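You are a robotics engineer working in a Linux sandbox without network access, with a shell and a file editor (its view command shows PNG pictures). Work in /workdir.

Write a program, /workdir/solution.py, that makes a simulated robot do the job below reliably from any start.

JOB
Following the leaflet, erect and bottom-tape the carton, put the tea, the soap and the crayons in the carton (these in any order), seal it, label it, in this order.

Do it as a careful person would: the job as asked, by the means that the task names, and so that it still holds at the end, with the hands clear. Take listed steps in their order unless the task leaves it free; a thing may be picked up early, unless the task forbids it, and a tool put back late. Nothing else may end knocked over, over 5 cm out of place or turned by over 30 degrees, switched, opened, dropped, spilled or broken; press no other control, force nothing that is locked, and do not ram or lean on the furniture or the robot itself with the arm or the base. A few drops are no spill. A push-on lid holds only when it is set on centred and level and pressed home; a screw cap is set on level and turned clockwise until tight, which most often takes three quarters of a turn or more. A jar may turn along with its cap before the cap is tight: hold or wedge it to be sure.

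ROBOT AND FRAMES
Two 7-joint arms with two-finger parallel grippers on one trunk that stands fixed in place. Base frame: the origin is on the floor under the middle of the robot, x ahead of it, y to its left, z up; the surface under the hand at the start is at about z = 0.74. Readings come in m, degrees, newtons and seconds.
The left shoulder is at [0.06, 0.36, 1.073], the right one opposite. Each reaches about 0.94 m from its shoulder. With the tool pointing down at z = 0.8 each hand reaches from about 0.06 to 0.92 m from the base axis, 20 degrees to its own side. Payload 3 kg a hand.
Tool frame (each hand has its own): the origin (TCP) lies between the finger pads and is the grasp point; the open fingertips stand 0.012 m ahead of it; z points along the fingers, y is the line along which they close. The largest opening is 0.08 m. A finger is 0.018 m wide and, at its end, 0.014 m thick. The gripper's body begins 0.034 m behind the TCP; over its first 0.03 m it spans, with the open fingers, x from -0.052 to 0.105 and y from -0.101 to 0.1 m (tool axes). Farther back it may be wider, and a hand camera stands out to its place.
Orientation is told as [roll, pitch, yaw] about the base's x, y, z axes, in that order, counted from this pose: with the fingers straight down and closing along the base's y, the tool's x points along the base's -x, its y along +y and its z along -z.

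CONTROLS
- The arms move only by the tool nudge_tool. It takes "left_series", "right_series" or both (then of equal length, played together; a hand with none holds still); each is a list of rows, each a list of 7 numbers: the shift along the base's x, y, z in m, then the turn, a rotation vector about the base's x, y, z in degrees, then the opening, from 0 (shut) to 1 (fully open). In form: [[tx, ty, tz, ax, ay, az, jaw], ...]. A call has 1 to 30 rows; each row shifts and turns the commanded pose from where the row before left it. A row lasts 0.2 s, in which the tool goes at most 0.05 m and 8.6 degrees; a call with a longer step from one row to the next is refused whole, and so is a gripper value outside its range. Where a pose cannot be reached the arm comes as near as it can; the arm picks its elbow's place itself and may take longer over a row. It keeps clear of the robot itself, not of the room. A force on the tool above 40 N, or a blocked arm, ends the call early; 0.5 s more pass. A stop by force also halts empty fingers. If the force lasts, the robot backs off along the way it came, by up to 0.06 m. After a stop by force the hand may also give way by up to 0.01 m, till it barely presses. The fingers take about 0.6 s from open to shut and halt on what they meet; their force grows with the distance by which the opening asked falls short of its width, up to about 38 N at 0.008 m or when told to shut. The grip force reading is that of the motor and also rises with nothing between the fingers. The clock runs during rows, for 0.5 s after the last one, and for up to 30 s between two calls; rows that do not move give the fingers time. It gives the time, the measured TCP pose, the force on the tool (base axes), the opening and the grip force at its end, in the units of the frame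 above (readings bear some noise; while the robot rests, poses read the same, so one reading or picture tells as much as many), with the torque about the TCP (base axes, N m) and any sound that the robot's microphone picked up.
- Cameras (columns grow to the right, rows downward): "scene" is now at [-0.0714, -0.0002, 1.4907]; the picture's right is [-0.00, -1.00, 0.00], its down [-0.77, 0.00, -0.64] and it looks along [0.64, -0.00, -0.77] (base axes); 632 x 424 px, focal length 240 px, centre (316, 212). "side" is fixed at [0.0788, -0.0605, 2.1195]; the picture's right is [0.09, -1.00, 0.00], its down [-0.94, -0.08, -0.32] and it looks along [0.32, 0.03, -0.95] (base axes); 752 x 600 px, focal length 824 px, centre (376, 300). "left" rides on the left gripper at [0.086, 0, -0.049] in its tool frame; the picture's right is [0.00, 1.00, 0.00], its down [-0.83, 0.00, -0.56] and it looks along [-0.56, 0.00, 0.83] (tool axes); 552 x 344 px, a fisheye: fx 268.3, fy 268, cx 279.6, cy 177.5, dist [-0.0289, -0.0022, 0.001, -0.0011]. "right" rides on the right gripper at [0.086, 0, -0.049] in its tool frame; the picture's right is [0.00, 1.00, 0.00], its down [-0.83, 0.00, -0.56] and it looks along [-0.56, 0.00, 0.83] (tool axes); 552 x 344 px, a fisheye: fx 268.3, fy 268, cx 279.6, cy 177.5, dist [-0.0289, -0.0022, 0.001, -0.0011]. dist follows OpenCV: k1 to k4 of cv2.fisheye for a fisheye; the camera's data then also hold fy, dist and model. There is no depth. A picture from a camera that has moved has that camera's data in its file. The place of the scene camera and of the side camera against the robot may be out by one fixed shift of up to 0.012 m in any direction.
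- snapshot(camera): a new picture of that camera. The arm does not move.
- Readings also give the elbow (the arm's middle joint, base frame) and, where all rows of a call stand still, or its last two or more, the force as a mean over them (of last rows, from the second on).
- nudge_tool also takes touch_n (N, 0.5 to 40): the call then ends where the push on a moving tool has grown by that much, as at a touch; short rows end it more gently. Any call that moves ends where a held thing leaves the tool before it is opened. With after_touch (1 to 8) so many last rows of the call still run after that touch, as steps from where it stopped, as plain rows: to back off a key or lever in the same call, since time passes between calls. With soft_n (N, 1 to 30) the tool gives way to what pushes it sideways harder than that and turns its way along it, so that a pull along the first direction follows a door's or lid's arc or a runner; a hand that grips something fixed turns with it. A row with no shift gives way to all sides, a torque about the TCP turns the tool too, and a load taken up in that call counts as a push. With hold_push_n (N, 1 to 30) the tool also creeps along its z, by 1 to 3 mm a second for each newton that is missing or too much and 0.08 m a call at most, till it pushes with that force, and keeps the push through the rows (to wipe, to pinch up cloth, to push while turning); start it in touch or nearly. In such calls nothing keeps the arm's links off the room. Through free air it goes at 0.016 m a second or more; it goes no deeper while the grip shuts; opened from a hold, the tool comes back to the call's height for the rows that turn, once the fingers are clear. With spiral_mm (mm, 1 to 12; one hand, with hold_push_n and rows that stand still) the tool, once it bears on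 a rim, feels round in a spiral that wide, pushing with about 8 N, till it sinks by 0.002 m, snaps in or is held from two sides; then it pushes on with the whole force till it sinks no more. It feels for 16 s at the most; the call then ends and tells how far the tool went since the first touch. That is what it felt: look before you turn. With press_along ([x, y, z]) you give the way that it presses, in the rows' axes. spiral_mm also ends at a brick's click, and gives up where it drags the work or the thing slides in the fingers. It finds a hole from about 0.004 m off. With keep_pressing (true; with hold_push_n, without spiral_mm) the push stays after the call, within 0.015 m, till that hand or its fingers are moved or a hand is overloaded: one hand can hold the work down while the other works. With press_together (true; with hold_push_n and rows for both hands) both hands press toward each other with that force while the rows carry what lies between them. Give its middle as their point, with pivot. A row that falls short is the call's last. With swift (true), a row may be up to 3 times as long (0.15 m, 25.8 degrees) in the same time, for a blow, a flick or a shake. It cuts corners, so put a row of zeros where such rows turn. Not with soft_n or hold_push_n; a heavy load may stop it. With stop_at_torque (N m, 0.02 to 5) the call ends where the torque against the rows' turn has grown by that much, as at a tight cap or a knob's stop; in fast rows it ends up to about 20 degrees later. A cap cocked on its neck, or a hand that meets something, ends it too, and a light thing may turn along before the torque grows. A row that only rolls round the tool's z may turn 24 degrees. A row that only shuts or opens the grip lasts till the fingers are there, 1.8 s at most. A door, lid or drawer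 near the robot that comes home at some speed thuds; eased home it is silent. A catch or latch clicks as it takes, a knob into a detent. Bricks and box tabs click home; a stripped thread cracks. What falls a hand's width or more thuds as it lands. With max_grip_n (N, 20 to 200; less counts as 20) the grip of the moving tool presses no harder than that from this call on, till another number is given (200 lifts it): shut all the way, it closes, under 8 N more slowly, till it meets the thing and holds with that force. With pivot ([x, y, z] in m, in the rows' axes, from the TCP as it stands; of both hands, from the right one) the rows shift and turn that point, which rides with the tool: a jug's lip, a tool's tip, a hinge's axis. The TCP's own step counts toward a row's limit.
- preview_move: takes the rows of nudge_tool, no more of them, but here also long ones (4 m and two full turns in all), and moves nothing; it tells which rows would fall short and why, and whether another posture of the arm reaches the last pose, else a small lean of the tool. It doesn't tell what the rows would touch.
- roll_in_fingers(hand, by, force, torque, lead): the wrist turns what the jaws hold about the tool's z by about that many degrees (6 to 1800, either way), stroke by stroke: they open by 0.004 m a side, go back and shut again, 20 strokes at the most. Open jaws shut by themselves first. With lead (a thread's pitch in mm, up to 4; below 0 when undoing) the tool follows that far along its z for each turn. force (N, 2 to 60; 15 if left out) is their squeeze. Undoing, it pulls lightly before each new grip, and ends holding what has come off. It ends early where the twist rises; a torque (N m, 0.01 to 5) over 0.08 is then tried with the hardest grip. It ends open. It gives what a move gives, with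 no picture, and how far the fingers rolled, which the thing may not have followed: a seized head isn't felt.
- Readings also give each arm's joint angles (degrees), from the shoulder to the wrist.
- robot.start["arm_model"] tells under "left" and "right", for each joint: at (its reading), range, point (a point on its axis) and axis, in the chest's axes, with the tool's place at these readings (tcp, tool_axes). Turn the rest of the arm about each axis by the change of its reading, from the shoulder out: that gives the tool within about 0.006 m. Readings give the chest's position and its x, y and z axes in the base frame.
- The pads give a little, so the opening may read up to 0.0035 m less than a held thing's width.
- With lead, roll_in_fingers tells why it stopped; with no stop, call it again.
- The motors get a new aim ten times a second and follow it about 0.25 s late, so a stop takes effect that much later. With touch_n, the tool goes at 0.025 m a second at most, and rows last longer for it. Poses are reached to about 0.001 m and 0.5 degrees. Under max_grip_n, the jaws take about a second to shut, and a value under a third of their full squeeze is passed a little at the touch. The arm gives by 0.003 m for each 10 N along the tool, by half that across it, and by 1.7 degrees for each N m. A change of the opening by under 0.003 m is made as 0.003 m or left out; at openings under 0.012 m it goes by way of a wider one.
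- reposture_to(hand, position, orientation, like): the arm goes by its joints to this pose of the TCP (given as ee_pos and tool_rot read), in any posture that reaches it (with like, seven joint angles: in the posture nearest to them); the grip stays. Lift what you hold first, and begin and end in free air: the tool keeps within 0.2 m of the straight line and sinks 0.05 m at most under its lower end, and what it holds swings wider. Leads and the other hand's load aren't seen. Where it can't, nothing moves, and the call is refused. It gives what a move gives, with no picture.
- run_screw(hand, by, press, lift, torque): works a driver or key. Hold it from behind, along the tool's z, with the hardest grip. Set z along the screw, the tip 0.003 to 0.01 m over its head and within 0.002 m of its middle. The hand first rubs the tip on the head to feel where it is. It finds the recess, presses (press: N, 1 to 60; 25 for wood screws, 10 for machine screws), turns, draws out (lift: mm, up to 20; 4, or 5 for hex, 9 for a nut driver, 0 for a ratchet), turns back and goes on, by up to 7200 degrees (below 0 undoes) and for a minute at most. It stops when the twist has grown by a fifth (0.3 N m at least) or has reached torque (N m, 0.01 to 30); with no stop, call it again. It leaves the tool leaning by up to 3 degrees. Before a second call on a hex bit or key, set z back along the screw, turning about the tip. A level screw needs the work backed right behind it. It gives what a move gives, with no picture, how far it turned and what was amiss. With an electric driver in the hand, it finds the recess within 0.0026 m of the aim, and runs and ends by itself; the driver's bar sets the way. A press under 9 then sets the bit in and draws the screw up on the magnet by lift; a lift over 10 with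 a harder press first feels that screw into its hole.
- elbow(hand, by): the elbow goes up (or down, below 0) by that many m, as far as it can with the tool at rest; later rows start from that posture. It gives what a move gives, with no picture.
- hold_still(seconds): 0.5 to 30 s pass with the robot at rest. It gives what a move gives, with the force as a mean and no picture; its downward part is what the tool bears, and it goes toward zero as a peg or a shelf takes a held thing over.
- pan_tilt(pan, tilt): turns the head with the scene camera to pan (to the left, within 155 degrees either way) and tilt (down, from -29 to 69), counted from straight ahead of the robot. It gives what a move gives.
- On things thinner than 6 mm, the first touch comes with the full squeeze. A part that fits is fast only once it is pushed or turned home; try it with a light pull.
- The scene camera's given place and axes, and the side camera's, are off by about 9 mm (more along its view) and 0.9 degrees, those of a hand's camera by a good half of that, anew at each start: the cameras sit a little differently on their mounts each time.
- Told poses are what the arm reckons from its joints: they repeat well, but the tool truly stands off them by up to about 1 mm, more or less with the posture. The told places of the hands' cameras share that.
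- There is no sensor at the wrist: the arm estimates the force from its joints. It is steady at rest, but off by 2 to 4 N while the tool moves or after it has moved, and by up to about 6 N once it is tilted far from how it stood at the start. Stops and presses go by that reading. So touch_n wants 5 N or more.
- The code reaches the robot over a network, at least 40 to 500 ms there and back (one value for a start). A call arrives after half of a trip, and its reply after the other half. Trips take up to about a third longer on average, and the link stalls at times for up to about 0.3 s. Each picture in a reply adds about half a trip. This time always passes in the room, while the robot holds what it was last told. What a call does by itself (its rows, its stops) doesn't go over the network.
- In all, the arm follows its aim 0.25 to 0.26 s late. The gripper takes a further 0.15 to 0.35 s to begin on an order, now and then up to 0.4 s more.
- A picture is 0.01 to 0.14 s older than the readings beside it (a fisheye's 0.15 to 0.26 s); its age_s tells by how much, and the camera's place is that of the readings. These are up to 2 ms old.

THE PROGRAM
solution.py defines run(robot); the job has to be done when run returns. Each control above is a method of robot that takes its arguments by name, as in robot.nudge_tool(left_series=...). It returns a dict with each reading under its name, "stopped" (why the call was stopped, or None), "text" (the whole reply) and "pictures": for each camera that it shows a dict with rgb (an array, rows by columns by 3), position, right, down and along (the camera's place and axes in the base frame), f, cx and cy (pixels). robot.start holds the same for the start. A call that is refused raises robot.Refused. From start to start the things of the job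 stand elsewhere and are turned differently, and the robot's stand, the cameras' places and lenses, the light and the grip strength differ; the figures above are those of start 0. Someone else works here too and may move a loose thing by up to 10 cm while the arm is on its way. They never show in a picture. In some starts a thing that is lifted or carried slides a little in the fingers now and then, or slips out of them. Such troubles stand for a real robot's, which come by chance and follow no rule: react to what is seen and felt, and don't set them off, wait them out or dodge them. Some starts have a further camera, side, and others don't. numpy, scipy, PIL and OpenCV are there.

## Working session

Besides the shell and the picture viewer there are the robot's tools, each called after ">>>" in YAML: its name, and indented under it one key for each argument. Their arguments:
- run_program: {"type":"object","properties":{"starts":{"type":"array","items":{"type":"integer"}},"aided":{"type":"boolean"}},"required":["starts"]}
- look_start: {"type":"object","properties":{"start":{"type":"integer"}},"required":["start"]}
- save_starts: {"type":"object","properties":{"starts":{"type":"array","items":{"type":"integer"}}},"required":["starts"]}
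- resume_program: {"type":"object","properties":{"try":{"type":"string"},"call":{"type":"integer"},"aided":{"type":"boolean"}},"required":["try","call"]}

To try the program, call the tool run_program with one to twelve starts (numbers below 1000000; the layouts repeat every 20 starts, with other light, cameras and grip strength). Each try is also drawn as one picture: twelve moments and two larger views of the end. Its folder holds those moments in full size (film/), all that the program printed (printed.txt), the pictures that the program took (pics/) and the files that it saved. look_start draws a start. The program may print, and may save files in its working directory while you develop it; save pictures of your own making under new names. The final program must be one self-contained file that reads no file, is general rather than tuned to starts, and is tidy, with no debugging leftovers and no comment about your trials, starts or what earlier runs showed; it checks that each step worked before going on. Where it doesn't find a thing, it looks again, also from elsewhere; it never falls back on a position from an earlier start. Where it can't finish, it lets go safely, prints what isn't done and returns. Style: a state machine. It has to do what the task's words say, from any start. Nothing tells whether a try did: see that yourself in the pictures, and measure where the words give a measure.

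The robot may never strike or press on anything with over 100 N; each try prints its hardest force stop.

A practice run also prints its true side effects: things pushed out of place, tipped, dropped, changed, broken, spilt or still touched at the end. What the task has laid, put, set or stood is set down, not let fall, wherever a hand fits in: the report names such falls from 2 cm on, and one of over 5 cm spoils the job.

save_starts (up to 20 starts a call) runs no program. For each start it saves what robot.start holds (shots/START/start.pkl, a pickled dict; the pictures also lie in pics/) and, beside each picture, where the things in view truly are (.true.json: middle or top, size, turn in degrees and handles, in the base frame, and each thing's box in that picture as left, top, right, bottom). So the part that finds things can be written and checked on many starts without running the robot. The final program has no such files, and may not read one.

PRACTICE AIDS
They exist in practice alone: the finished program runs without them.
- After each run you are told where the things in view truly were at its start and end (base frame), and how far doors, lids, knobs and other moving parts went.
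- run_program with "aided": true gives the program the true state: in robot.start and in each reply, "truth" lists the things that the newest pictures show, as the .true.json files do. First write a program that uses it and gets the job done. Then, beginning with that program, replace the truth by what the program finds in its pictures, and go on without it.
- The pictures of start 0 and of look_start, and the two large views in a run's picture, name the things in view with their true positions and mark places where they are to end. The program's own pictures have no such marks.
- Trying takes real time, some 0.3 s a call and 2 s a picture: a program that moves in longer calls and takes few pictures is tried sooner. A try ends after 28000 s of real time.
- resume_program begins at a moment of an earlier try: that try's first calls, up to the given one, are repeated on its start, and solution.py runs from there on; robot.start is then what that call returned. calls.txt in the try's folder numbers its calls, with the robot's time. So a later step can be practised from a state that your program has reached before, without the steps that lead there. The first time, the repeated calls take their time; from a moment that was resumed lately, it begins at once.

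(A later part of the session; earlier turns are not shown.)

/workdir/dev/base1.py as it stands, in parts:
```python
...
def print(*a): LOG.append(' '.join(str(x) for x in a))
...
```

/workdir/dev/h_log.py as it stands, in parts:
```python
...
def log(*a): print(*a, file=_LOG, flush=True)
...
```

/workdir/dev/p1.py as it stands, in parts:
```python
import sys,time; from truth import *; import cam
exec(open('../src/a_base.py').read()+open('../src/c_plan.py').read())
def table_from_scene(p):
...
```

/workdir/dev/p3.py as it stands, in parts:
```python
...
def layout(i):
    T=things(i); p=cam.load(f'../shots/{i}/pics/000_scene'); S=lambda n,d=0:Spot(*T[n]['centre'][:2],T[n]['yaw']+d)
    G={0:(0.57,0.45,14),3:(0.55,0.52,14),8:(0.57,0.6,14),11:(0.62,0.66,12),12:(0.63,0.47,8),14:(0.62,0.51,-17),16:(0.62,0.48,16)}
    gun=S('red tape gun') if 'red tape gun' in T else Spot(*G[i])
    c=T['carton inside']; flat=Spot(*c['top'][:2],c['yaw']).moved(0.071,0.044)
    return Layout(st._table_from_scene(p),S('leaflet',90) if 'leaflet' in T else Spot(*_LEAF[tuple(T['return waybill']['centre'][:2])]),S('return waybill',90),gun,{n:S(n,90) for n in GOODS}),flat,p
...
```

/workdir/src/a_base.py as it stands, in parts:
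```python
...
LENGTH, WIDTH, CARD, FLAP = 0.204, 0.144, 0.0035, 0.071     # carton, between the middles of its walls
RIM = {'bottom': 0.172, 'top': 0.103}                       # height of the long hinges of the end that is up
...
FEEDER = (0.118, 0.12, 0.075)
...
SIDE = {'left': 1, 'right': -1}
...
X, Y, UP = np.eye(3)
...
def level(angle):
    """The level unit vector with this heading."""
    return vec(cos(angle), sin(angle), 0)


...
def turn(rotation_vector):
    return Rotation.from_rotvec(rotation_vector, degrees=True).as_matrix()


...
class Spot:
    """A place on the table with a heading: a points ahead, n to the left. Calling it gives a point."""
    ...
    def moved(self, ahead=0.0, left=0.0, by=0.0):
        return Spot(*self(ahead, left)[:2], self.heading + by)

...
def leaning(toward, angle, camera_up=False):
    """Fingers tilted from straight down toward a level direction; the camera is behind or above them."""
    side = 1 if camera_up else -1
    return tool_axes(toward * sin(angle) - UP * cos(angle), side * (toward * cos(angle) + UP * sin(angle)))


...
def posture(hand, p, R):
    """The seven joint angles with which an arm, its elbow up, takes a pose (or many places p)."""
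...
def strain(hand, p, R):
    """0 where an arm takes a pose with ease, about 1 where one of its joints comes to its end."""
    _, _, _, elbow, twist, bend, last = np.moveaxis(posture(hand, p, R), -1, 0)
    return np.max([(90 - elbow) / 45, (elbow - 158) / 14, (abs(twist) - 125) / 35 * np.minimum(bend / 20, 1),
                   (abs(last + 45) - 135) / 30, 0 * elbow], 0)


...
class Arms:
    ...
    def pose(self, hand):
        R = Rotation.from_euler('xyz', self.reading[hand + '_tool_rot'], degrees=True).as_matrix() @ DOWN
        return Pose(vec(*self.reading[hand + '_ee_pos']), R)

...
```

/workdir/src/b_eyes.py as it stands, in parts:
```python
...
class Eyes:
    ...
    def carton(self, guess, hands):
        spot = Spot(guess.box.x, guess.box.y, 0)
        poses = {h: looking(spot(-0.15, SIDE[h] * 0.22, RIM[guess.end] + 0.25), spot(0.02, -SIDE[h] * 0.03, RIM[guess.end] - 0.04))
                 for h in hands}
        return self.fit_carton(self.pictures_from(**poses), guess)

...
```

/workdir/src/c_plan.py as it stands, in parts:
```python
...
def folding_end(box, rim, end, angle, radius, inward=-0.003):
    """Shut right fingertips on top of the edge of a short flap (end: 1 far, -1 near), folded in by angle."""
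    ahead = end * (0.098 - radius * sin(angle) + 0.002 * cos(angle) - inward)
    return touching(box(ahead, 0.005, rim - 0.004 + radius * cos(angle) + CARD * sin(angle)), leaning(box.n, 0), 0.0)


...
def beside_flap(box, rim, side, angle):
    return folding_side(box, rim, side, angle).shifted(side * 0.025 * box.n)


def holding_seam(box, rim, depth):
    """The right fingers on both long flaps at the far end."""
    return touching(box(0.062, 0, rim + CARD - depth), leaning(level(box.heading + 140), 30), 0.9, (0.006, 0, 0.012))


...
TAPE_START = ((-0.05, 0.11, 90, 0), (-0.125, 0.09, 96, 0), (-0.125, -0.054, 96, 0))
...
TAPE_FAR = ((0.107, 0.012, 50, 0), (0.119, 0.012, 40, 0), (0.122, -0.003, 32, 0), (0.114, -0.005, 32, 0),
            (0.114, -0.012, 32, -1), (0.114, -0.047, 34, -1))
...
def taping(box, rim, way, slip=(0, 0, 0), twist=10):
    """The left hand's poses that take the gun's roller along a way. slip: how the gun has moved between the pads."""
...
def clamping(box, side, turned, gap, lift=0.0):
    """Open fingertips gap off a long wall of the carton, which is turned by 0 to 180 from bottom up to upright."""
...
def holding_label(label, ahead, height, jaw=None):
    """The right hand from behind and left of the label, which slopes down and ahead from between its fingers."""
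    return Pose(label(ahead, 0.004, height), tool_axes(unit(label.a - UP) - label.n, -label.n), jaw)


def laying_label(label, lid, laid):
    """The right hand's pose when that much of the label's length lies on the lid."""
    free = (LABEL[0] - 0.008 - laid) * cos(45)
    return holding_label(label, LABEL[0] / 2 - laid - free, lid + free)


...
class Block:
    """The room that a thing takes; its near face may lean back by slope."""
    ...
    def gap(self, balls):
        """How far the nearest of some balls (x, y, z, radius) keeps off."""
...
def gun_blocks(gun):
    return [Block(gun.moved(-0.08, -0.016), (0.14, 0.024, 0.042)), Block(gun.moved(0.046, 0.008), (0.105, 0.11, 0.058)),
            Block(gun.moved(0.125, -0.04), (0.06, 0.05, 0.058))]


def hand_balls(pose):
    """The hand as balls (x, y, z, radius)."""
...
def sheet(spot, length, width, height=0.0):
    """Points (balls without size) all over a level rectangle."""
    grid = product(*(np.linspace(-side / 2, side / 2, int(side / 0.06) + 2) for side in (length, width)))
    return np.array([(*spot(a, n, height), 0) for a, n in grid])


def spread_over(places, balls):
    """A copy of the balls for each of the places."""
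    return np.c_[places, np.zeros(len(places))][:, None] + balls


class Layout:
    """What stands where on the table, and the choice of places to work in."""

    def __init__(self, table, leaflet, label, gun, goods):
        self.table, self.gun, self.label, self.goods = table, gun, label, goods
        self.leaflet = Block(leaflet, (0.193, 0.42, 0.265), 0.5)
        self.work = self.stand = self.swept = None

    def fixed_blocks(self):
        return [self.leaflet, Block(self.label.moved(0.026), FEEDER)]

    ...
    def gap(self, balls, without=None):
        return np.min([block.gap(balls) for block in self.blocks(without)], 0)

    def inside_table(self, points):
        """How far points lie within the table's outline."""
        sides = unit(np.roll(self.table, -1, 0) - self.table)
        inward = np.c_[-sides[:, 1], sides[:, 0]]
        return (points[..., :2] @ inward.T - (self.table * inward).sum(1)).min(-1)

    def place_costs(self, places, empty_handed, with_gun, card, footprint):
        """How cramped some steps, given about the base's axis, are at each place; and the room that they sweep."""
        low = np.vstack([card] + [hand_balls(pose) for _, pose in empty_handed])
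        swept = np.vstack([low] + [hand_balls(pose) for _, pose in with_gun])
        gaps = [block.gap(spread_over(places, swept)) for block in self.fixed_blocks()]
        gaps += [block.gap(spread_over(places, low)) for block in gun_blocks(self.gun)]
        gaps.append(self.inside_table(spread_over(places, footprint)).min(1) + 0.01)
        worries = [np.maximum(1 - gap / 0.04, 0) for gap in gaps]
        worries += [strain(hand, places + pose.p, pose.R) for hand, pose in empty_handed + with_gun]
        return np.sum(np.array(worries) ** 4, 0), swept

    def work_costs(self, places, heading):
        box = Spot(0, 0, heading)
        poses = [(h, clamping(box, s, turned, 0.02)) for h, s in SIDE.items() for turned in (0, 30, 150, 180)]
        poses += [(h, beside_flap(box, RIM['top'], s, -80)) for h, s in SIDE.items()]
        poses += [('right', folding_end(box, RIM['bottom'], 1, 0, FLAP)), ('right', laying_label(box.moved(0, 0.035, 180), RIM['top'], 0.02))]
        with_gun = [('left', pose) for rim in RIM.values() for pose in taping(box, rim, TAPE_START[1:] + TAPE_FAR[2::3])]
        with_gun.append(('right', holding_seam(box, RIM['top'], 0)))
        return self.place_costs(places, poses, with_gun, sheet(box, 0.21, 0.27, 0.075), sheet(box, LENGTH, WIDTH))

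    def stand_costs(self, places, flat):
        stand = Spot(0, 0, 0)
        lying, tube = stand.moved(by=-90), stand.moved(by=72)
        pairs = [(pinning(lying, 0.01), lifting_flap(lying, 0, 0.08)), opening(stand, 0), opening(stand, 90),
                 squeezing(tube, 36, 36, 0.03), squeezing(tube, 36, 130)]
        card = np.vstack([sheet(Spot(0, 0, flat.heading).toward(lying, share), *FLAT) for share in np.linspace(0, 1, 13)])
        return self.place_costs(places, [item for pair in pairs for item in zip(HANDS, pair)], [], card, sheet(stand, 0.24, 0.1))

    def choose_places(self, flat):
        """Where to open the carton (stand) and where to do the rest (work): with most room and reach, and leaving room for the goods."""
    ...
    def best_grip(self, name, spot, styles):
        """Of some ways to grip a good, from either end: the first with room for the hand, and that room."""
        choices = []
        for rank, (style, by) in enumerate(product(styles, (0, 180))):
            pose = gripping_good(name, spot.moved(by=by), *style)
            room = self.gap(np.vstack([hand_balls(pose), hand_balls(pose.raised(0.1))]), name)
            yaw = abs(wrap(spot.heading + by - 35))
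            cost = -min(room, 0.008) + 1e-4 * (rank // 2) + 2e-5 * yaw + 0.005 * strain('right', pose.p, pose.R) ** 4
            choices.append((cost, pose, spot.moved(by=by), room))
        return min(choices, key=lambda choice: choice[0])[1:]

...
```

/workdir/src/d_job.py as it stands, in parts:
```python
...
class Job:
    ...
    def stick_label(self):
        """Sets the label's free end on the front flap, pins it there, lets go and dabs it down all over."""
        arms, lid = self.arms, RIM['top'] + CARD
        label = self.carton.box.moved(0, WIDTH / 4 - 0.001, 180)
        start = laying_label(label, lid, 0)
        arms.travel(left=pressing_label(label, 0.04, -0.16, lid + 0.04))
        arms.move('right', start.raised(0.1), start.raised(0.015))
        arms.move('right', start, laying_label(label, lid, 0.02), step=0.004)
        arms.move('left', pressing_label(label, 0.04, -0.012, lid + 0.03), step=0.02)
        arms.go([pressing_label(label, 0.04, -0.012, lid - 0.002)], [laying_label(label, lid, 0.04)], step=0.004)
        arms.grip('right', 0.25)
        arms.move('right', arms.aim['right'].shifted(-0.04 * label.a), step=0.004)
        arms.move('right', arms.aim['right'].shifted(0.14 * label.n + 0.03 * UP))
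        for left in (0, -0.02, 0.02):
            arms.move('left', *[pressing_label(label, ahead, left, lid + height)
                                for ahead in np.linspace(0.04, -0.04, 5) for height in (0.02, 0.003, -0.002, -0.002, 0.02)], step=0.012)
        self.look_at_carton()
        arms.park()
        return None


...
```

```bash
cd /workdir; Q=1 bash L 066 | grep miss | sed -E 's/array//g; s/ +/ /g'
```

```text
 miss (([-0.3, -0.3, 0.2]), ([-0.1, 0.1, -0.2])) (([0.2, 0. , 0. ]), ([ 0. , -0.1, -0.2]))
 miss (([-0.2, -0.1, -0.1]), ([-0. , -0. , 0.2])) (([-0. , 0.3, 0.1]), ([-0.1, 0.1, 0. ]))
 miss (([-0.3, 0.1, -0.1]), ([ 0.1, -0.2, -0.2])) (([-0.1, 0.2, 0. ]), ([ 0.1, -0. , 0. ]))
 miss (([-0.2, -0. , 0.1]), ([ 0.1, -0.2, 0.2])) (([ 0.3, 0.1, -0.2]), ([-0. , 0.1, 0.1]))
 miss (([ 0.2, -0.4, -0.5]), ([ 0.1, 0.1, -0.1])) (([ 0.4, -0.1, 0. ]), ([ 0.2, -0.1, -0. ]))
 miss (([ 0.2, -0. , 0.2]), ([-0.1, -0. , 0.2]))
 miss (([-0. , 0.1, 0.3]), ([-0., -0., -0.])) (([ 0.3, 0.3, -0.2]), ([-0.2, 0.1, 0.1]))
 miss (([-0.2, -0.1, -0.1]), ([-0. , -0. , 0.1])) (([ 0.2, -0.1, 0.2]), ([0.2, 0. , 0.1]))
 miss (([ 0.1, -0.2, -0.5]), ([ 0.2, -0.1, -0.1])) (([-0.2, -0.4, 0.1]), ([ 0.1, -0.1, -0.1]))
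 miss (([-0.1, -0. , 0. ]), ([ 0. , 0. , -0.1])) (([ 0.5, 0.1, -0.2]), ([0.2, 0.1, 0.1]))
 miss (([0.2, 0.4, 0.1]), ([-0.2, 0.2, -0.1])) (([-0. , 0.1, -0.3]), ([ 0.2, -0.1, -0.2]))
 miss (([ 0.4, -0.1, 0. ]), ([0., 0., 0.]))
 miss (([-0.2, -0.3, -0. ]), ([ 0. , -0.1, 0.2])) (([-0. , 0.1, -0.3]), ([ 0.2, -0.1, -0.2]))
 miss (([-0.3, -0.1, 0.2]), ([ 0.1, -0.2, 0.1])) (([-0.1, 0.2, 0. ]), ([0. , 0.1, 0. ]))
```

```bash
cd /workdir; cat > T <<'EOF'
#!/bin/bash
# T run : tape logs, one line per taping
for d in /workdir/runs/$1*; do awk -v d=$(basename $d) '/^== /{if(on)print s; on=($2=="tape"); s=d" "$3} on&&/see slip/{sub(/.*slip/,"");s=s $0} on&&/ L F/&&!/ R F/{match($0,/F[-0-9,]+ w[0-9.]+/); f=substr($0,RSTART+1,RLENGTH-1); if($2!~/roll/){sub(/ w.*/,"",f); f="p" f} h=""; if(match($0,/heard: [a-z, ]+/)){h=substr($0,RSTART+7,RLENGTH-7); gsub(/rip,? ?/,"r",h); gsub(/snap,? ?/,"S",h)}; s=s " | " f " " h; if($0~/stopped/)s=s" STOP"} END{if(on)print s}' $d/log.txt; done
EOF
bash T 064; bash L 064_start20 | grep -B1 -A12 "^== tape" | grep "see carton\|R F" | cut -c1-110
```

```text
064_start20 @122 (0.0023, 0.0012, 0.4235) | 0,2,-6 w22.0  | -5,3,-6 w25.4 rr | -1,2,-6 w22.0  | p-1,1,-6  | p0,2,-6  | p1,2,-5  | p-1,2,0 r | p-3,3,6  | 0,3,3 w22.1 r | -2,2,6 w22.0 rrrr | -2,1,3 w22.0 rr | 4,2,-5 w28.1 rr | 3,2,-5 w28.3 r | 7,0,-1 w28.4 S | 0,2,-6 w26.5 
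064_start20 @264 (0.0025, -0.0003, -0.2091) | 0,2,-6 w22.0  | -7,1,-4 w25.0 r | 1,2,-7 w22.0  | p0,2,-8  | p0,3,-6  | p1,4,-6  | p0,2,-7  | p-3,2,2  | p-5,2,8  | -5,0,0 w22.9  STOP
064_start21 @131 (0.0028, -0.0007, 0.6381) | 0,-2,-7 w21.9  | -7,-2,-5 w23.6 rr | 2,-2,-8 w21.9  | p1,-3,-7  | p1,-3,-7  | p0,-3,-7  | p1,-3,-4  | p-1,-3,4  | p-2,-3,6  | -2,-3,2 w21.9 r | -1,-3,8 w21.9 rrrr | -1,-4,4 w21.9 r | 8,-3,-6 w26.0 rrr | 8,-5,-7 w26.0 r | 11,-2,0 w26.1 S | 1,-2,-8 w23.5 
064_start21 @283 (0.0029, 0.0006, -0.09) | 1,-2,-6 w21.9  | -5,-3,-3 w23.7 rr | 2,-2,-8 w21.9  | p2,-2,-7  | p1,-3,-7  | p1,-2,-6  | p2,-2,-2  | p0,-3,4  | p1,-2,6  | -1,-3,4 w21.9 r | -1,-3,7 w21.9 rrrrr | 0,-3,3 w21.9 rr | 9,-3,-6 w26.0 rr | 8,-2,-7 w26.0 rSr | 11,-2,-2 w26.2 S | 2,-2,-8 w23.9 
064_start22 @134 (0.0023, -0.0006, 0.1231) | 3,2,-3 w21.9 
064_start24 @131 (0.0025, 0.0005, 0.1775) | -2,0,-3 w21.8  | -9,0,0 w23.8 rr | -3,1,-4 w21.8  | p-3,1,-4  | p-3,2,-3  | p-2,1,-3  | p-2,1,-3  | p-4,1,6  | -3,0,5 w21.8 r | -4,0,10 w21.8 rrrrr | -4,2,6 w21.8 rr | 5,-1,-1 w25.6 r | 4,-2,-2 w25.6  | 5,-2,-4 w25.8 S | -2,0,-4 w22.0 
064_start24 @273 (0.0023, -0.0003, 0.0) | -1,0,-3 w21.8  | -10,1,0 w24.0 rr | -3,1,-3 w21.8  | p-3,0,-3  | p-2,0,-3  | p-2,1,-3  | p-1,0,-2  | p-2,0,4  | p-3,1,6  | -4,-1,4 w21.8 r | -5,1,11 w21.8 rrrrr | -4,0,7 w21.8 rr | 5,-1,-2 w26.4 rr | 3,0,-2 w26.4 r | 8,-1,2 w26.4 SrSrSrS | -2,0,-4 w23.6 
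064_start28 @133 (0.0017, -0.0005, 0.0147) | 0,1,-7 w21.9  | -9,4,-5 w24.9 rr | 0,0,-6 w21.9 r | p-1,1,-6  | p-1,1,-6  | p-1,0,-6  | p-2,1,0  | p-2,1,6  | -2,-1,2 w21.9 r | -2,2,8 w21.9 rrrrr | -1,1,4 w22.0 rr | 5,-1,-5 w27.0 r | 4,-1,-7 w27.0  | 6,-2,-1 w27.2 S | -1,1,-6 w24.5 
064_start28 @280 (0.0012, -0.0012, 0.8347) | -1,0,-6 w21.9  | -9,2,-5 w24.5 rr | 0,-1,-6 w21.9  | p0,-1,-6  | p-1,0,-6  | p-1,0,-6  | p-2,0,2 r | p-2,1,6  | -2,0,3 w21.9 r | -1,2,4 w21.9 rrrr | -2,1,2 w21.9 r | 4,-1,-6 w27.4 rr | 1,0,-6 w27.4 r | 7,-2,-1 w27.6 SrS | 0,-1,-7 w25.3 
064_start31 @141 (0.0018, 0.0005, 0.8538) | -5,-2,0 w21.8  | -12,-2,-3 w25.4 rr | -5,-2,-1 w21.8  | p-5,-1,-1  | p-5,-2,1  | p-6,-2,2  | p-7,-2,7 r | -8,-2,7 w21.8 r | -6,-3,7 w21.8 rrrr | -8,-4,9 w21.8 rr | 4,-2,1 w27.7 rr | 5,-4,0 w27.7 r | 4,-2,2 w27.7 S | -4,-3,-2 w21.8 
064_start33 @145 (0.002, -0.0021, 0.1411) | 0,0,-5 w21.9  | -7,0,-4 w24.5 rr | 0,-3,-4 w21.9  | p0,-2,-4  | p0,-2,-3  | p0,-2,-4  | p-2,-2,2 r | p-1,-1,5  | 0,-3,2 w21.9 r | -1,-1,8 w21.9 rrrrr | 0,-1,6 w21.9 rr | 7,-2,-5 w26.8 rr | 5,-1,-5 w26.8 r | 6,-2,-2 w27.2 S | 2,-1,-6 w24.9 
064_start33 @285 (0.0015, -0.0008, 0.2011) | 0,-1,-5 w21.9  | -6,-2,-2 w24.5 rr | 0,0,-5 w21.9  | p0,-1,-4  | p0,-1,-5  | p0,-2,-5  | p0,-2,1  | p-1,-2,6  | -1,-1,3 w21.9 r | 0,0,7 w21.9 rrrr | 1,0,3 w21.9 r | 7,-1,-4 w27.2 rr | 6,-2,-4 w27.2 r | 7,-2,0 w27.4 SrS | 1,0,-6 w25.5 
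064_start35 @161 (0.0018, -0.0011, 1.0995) | 4,0,-3 w22.0  | -6,2,-3 w25.6 rr | 2,1,-4 w22.0  | p1,1,-4  | p2,0,-4  | p2,1,-2  | p1,0,3 r | p-1,1,7  | 1,0,6 w22.0 r | 2,0,12 w22.0 rrrr | 3,-1,5 w22.3 rr | 8,1,-1 w28.8 r | 6,1,-3 w28.8 r | 11,0,1 w29.2 S | 3,1,-3 w24.8 
122 take_gun+14 elbow t305 L F-1,3,-6 w22.0 R F-1,-2,2 w79.6 left hand out of reach, approached as far as the 
   see carton ((0.436, -0.035) heading 1.4, 87.7, (88.6, 88.6, 52.7, 52.4), 'bottom')
124 pictures_from+3 t310 R F-1,0,2 w79.6 
126 tape+9 t313 R F2,-1,1 w71.5 
127 tape+10 t315 R F1,-1,13 w70.9 
128 tape+10 t316 R F1,-1,17 w70.7 
129 tape+10 t317 R F0,-1,21 w70.7 
130 tape+10 t318 R F-1,-1,22 w70.7 
131 tape+10 t319 R F-2,-2,24 w70.7 
264 take_gun+14 elbow t675 L F0,1,-6 w22.0 R F2,-1,1 w79.9 left hand out of reach, approached as far as the ar
   see carton ((0.450, -0.043) heading 1.1, 92.8, (88.4, 88.4, 42.9, 42.2), 'top')
266 pictures_from+3 t679 R F1,0,-1 w79.9 
268 tape+9 t683 R F0,-1,2 w72.0 
269 tape+10 t684 R F3,1,11 w71.6 
270 tape+10 t686 R F-2,0,15 w71.3 
271 tape+10 t687 R F-4,-1,21 w71.3 
272 tape+10 t688 R F-5,-1,24 w71.3 
```

```bash
cd /workdir; grep -h "see good tea" runs/064_start28/log.txt; grep -h "see good cray" runs/064_start33/log.txt | head -4; python3 - <<'EOF'
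s=open('src/c_plan.py').read()
a=s.index('    def work_costs('); b=s.index('    def stand_costs(')
s=s[:a]+'''    def work_costs(self, places, heading):
        box = Spot(0, 0, heading)
        poses = [(h, clamping(box, s, turned, 0.02)) for h, s in SIDE.items() for turned in (0, 30, 90, 150, 180)]
        poses += [(h, beside_flap(box, rim, s, angle)) for h, s in SIDE.items() for rim, angle in zip(RIM.values(), (-55, -80))]
        poses += [('right', folding_end(box, RIM['bottom'], 1, 0, FLAP)), ('right', laying_label(label_place(box), RIM['top'], 0.02))]
        with_gun = [('left', pose) for rim in RIM.values() for pose in taping(box, rim, TAPE_START[1:] + TAPE_FAR[2::3])]
        with_gun.append(('right', holding_seam(box, RIM['top'], 0)))
        corners = [clamping(box, side, turned, -0.012).p + turn(box.n * turned) @ (end * LENGTH / 2 * box.a + up * UP)
                   for turned, side, end, up in product(range(0, 181, 15), (1, -1), (1, -1), (-0.105, 0.07))]
        card = np.vstack([sheet(box, 0.21, 0.27, 0.09), np.c_[corners, np.zeros(len(corners))]])
        cost, swept = self.place_costs(places, poses, with_gun, card, sheet(box, LENGTH, WIDTH))
        at_feeder = np.vstack([hand_balls(holding_label(self.label, ahead, FEEDER[2])) for ahead in (-0.08, -0.04)])
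        return cost + LW * cramped(Block(box, (LENGTH, WIDTH, RIM['top'])).gap(spread_over(-places, at_feeder))), swept

'''+s[b:]
s=s.replace('''        worries = [np.maximum(1 - gap / 0.04, 0) for gap in gaps]
        worries += [strain(hand, places + pose.p, pose.R) for hand, pose in empty_handed + with_gun]
        return np.sum(np.array(worries) ** 4, 0), swept
''','''        strains = [strain(hand, places + pose.p, pose.R) ** 4 for hand, pose in empty_handed + with_gun]
        return sum(map(cramped, gaps)) + sum(strains), swept
''')
s=s.replace('''class Layout:''','''LW = 1
def cramped(gap):
    return np.maximum(1 - gap / 0.04, 0) ** 4


class Layout:''')
s=s.replace('''def laying_label(''','''def label_place(box):
    return box.moved(0, WIDTH / 4 - 0.001, 180)


def laying_label(''')
s=s.replace("0.005 * strain('right', pose.p, pose.R) ** 4","0.02 * strain('right', pose.p, leaning(level(spot.heading + by), 0)) ** 4")
open('src/c_plan.py','w').write(s)
s=open('src/d_job.py').read()
s=s.replace("self.carton.box.moved(0, WIDTH / 4 - 0.001, 180)","label_place(self.carton.box)")
open('src/d_job.py','w').write(s)
EOF
cd dev; sed -i 's/^if __name__==.__main__.:$/if __name__=="__main__":\n  st.LW=float(os.environ.get("LW",1))/' p3.py; (LW=0 python3 p3.py | sed 's/ stand.*\] \([-0-9.inf]*\) .*/ \1/' > /tmp/lw0.txt &) ; python3 p3.py > /tmp/lw1.txt; sleep 3; paste /tmp/lw0.txt /tmp/lw1.txt
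```

```text
   see good tea (0.412, -0.183) heading 207.0
   see good tea (0.429, -0.182) heading 208.0
   see good tea (0.463, -0.181) heading 208.0
   see good tea (0.463, -0.181) heading 208.0
   see good crayons (0.536, -0.050) heading 113.0
   see good crayons (0.573, -0.001) heading 122.0
   see good crayons (0.581, 0.011) heading 121.0
   see good crayons (0.581, 0.011) heading 121.0
	0 (0.490, -0.030) heading 0.0 stand [ 0.48 -0.02] ['s'] [33] [] [46, 90, 156] 0.06 4.9s
	1 (0.410, 0.270) heading -10.0 stand [0.43 0.14] [] [] [] [20, 31, 102] 3.62 5.5s
	2 (0.460, 0.230) heading -10.0 stand [0.47 0.19] ['t', 's'] [31, 33] [] [33, 82, 48] 1.35 6.8s
	3 (0.490, 0.110) heading -15.0 stand [0.49 0.11] ['t', 's'] [31, 30] [] [34, 73, 42] 0.24 6.6s
	4 (0.510, 0.140) heading -10.0 stand [0.5  0.15] ['t', 's'] [32, 30] [] [33, 81, 25] 0.45 6.4s
	5 (0.530, 0.050) heading 0.0 stand [0.53 0.06] ['t'] [30] [] [34, 51, 44] 0.15 4.7s
	6 (0.450, 0.160) heading -15.0 stand [0.45 0.16] [] [] [] [28, 69, 108] 1.97 5.3s
	7 (0.450, -0.060) heading 0.0 stand [ 0.47 -0.05] ['t', 's'] [32, 33] [] [34, 23, 63] 0.08 6.0s
	8 (0.470, 0.220) heading -10.0 stand [0.47 0.23] ['s', 'c'] [31, 32] [] [58, 73, 29] 1.05 6.3s
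	9 (0.470, 0.150) heading -15.0 stand [0.47 0.15] [] [] [] [42, 81, 103] 0.66 6.3s
	10 (0.540, 0.040) heading 5.0 stand [0.55 0.04] ['t', 's'] [30, 17] [] [34, 43, 98] 0.12 4.9s
	11 (0.460, 0.240) heading -10.0 stand [0.47 0.2 ] ['t', 's'] [31, 31] [] [34, 142, -12] 1.44 6.3s
	12 (0.540, 0.040) heading 5.0 stand [0.55 0.04] ['t', 'c'] [31, 32] [] [23, -1, 60] 0.09 5.7s
	13 (0.510, 0.140) heading -10.0 stand [0.52 0.16] ['t', 'c'] [30, 34] [] [42, 19, 80] 0.38 6.4s
	14 (0.470, 0.030) heading -15.0 stand [0.47 0.03] ['t', 's', 'c'] [30, 33, 25] [] [36, 69, 50] 0.52 8.6s
	15 (0.450, -0.010) heading -15.0 stand [0.45 0.08] ['t', 's'] [34, 31] [] [34, 40, 103] 0.61 7.2s
	16 (0.530, 0.040) heading 5.0 stand [0.53 0.05] ['t', 's', 'c'] [33, 34, 33] [] [44, 17, 90] 0.22 7.0s
	17 (0.380, 0.300) heading -10.0 stand [0.38 0.25] ['t'] [30] [] [34, 50, 53] 4.91 7.5s
	18 (0.440, -0.060) heading 0.0 stand [ 0.47 -0.  ] ['t', 's'] [32, 33] [] [28, 88, 42] 0.22 6.8s
	19 (0.410, 0.280) heading -10.0 stand [0.42 0.23] ['t'] [31] [] [40, 64, 12] 2.63 6.5s
```

```bash
cd /workdir/dev; cat /tmp/lw0.txt | tr '\n' ';'; cat > p4.py <<'EOF'
from p3 import *
def breakdown(L,work):
    out=[]; names='cL0 cL30 cL90 cL150 cL180 cR0 cR30 cR90 cR150 cR180 bLb bLt bRb bRt fend lay Sb1 Sb2 Fb1 Fb2 St1 St2 Ft1 Ft2 seam'.split()
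    def spy(places,e,g,card,foot):
        o=places[0]; o4=np.r_[o,0]
        for n,(h,p) in zip(names,e+g):
            s=strain(h,o+p.p,p.R)
            if s>0.55: out.append(f'{n}:{s:.2f}{np.round(posture(h,o+p.p,p.R)[3:]).astype(int)}')
        parts=dict(zip(names,[hand_balls(p)+o4 for _,p in e+g])); parts['card']=card+o4
        for bn,b in zip(['leaf','feed','gun','gun','gun'],L.fixed_blocks()+gun_blocks(L.gun)):
            G={n:b.gap(B) for n,B in parts.items() if bn!='gun' or n not in names[16:]}; n=min(G,key=G.get)
            if G[n]<0.02: out.append(f'{bn}/{n}:{G[n]*1000:.0f}')
        out.append(f'edge{1000*L.inside_table(foot+o4).min():.0f}'); return 0,0
    L.place_costs=spy; L.work_costs(np.array([work.origin*(1,1,0)]),work.heading); del L.place_costs
    out.append('lab%.0f'%(1000*Block(work,(LENGTH,WIDTH,0.103)).gap(np.vstack([hand_balls(holding_label(L.label,a,0.075)) for a in(-0.08,-0.04)]))))
    return ' '.join(out).replace('  ',' ')
if __name__=='__main__':
  st.LW=float(os.environ.get("LW",1))
  for i in map(int,sys.argv[1:]):
    L,flat,p=layout(i); L.choose_places(flat); print(i,L.work,L.dbg,breakdown(L,L.work))
EOF
echo; LW=0 python3 p4.py 1 2 6 8 11 17 19
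```

```text
1 (0.390, -0.090) heading -5.0 0.35 feed/cR180:19 edge10 lab-67
2 (0.460, 0.230) heading -10.0 1.35 cR150:0.66[131 148 55 -17] fend:0.65[ 61  0 73 -31] lay:0.72[ 89 79 56 112] Sb2:0.64[ 167  57 106 -162] St1:0.61[ 167  60 116 -149] leaf/Ft2:11 edge22 lab246
6 (0.370, -0.100) heading -5.0 1.56 cR150:0.66[167 95 76 -21] feed/card:1 edge22 lab-80
8 (0.470, 0.220) heading -10.0 1.05 cR150:0.60[131 146 55 -17] fend:0.64[ 61  0 73 -32] lay:0.71[ 89 78 57 111] Sb2:0.59[ 166  60 105 -162] St1:0.57[ 166  62 114 -149] feed/cR180:17 edge27 lab34
11 (0.450, -0.090) heading 0.0 0.66 feed/card:14 edge23 lab-47
17 (0.360, -0.060) heading 0.0 1.79 Sb2:0.82[ 170 152  63 -172] St1:0.69[ 167 149  48 -164] St2:0.77[ 169 152  78 -179] leaf/Ft2:9 feed/card:17 edge23 lab-47
19 (0.410, 0.280) heading -10.0 2.63 cR150:0.94[130 158 52 -21] cR180:0.56[122 145 43 16] fend:0.76[ 56  0 75 -26] lay:0.77[ 87 82 51 113] Sb2:0.75[ 169  42 113 -167] St1:0.64[ 167  45 125 -156] St2:0.63[ 167  42 101 -176] leaf/Ft2:13 edge22 lab113
```

```bash
cd /workdir/dev; LW=1 python3 p4.py 1 6 17 11; cat /tmp/lw0.txt | tr '\n' ';'
```

```text
1 (0.410, 0.270) heading -10.0 3.62 cR150:0.92[131 157 53 -21] fend:0.65[ 61  0 73 -26] lay:0.73[ 90 82 51 112] Sb2:0.84[ 170  44 112 -166] St1:0.73[ 168  47 125 -155] St2:0.71[ 168  44 100 -176] leaf/Ft2:8 gun/card:11 gun/cL180:9 edge15 lab153
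6 (0.450, 0.160) heading -15.0 1.97 cR150:0.76[144 152 59 -21] Sb1:0.56[ 166  71 117 -134] Sb2:0.77[ 169  64 103 -161] St1:0.77[ 169  67 111 -146] St2:0.56[ 166  64  96 -173] leaf/Ft2:11 gun/cL0:10 edge95 lab63
17 (0.380, 0.300) heading -10.0 4.91 cR90:0.59[131 146 70 -77] cR150:1.08[129 163 51 -23] cR180:0.71[121 150 42 14] bRb:0.61[140 146 50 16] bRt:0.65[137 148 52 11] fend:0.75[ 56  0 75 -23] lay:0.77[ 88 84 49 113] Sb2:0.80[ 169  35 115 -170] St1:0.64[ 167  37 129 -160] St2:0.72[ 168  34 102 -178] leaf/Ft2:11 gun/cL180:4 gun/cL0:11 edge32 lab201
11 (0.460, 0.240) heading -10.0 1.44 cR150:0.68[130 149 54 -17] fend:0.75[ 56  0 75 -31] lay:0.76[ 87 78 55 113] Sb2:0.58[ 166  55 107 -163] leaf/Ft2:11 edge18 lab72
0 (0.490, -0.030) heading 0.0 0.06;1 (0.390, -0.090) heading -5.0 0.35;2 (0.460, 0.230) heading -10.0 1.35;3 (0.490, 0.110) heading -15.0 0.24;4 (0.510, 0.140) heading -10.0 0.45;5 (0.530, 0.050) heading 0.0 0.15;6 (0.370, -0.100) heading -5.0 1.56;7 (0.450, -0.060) heading 0.0 0.08;8 (0.470, 0.220) heading -10.0 1.05;9 (0.470, -0.040) heading 0.0 0.12;10 (0.540, 0.040) heading 5.0 0.12;11 (0.450, -0.090) heading 0.0 0.66;12 (0.540, 0.040) heading 5.0 0.09;13 (0.510, 0.110) heading -10.0 0.36;14 (0.450, -0.060) heading -5.0 0.24;15 (0.420, -0.100) heading -10.0 0.28;16 (0.530, 0.040) heading 5.0 0.22;17 (0.360, -0.060) heading 0.0 1.79;18 (0.440, -0.060) heading 0.0 0.22;19 (0.410, 0.280) heading -10.0 2.63;
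```

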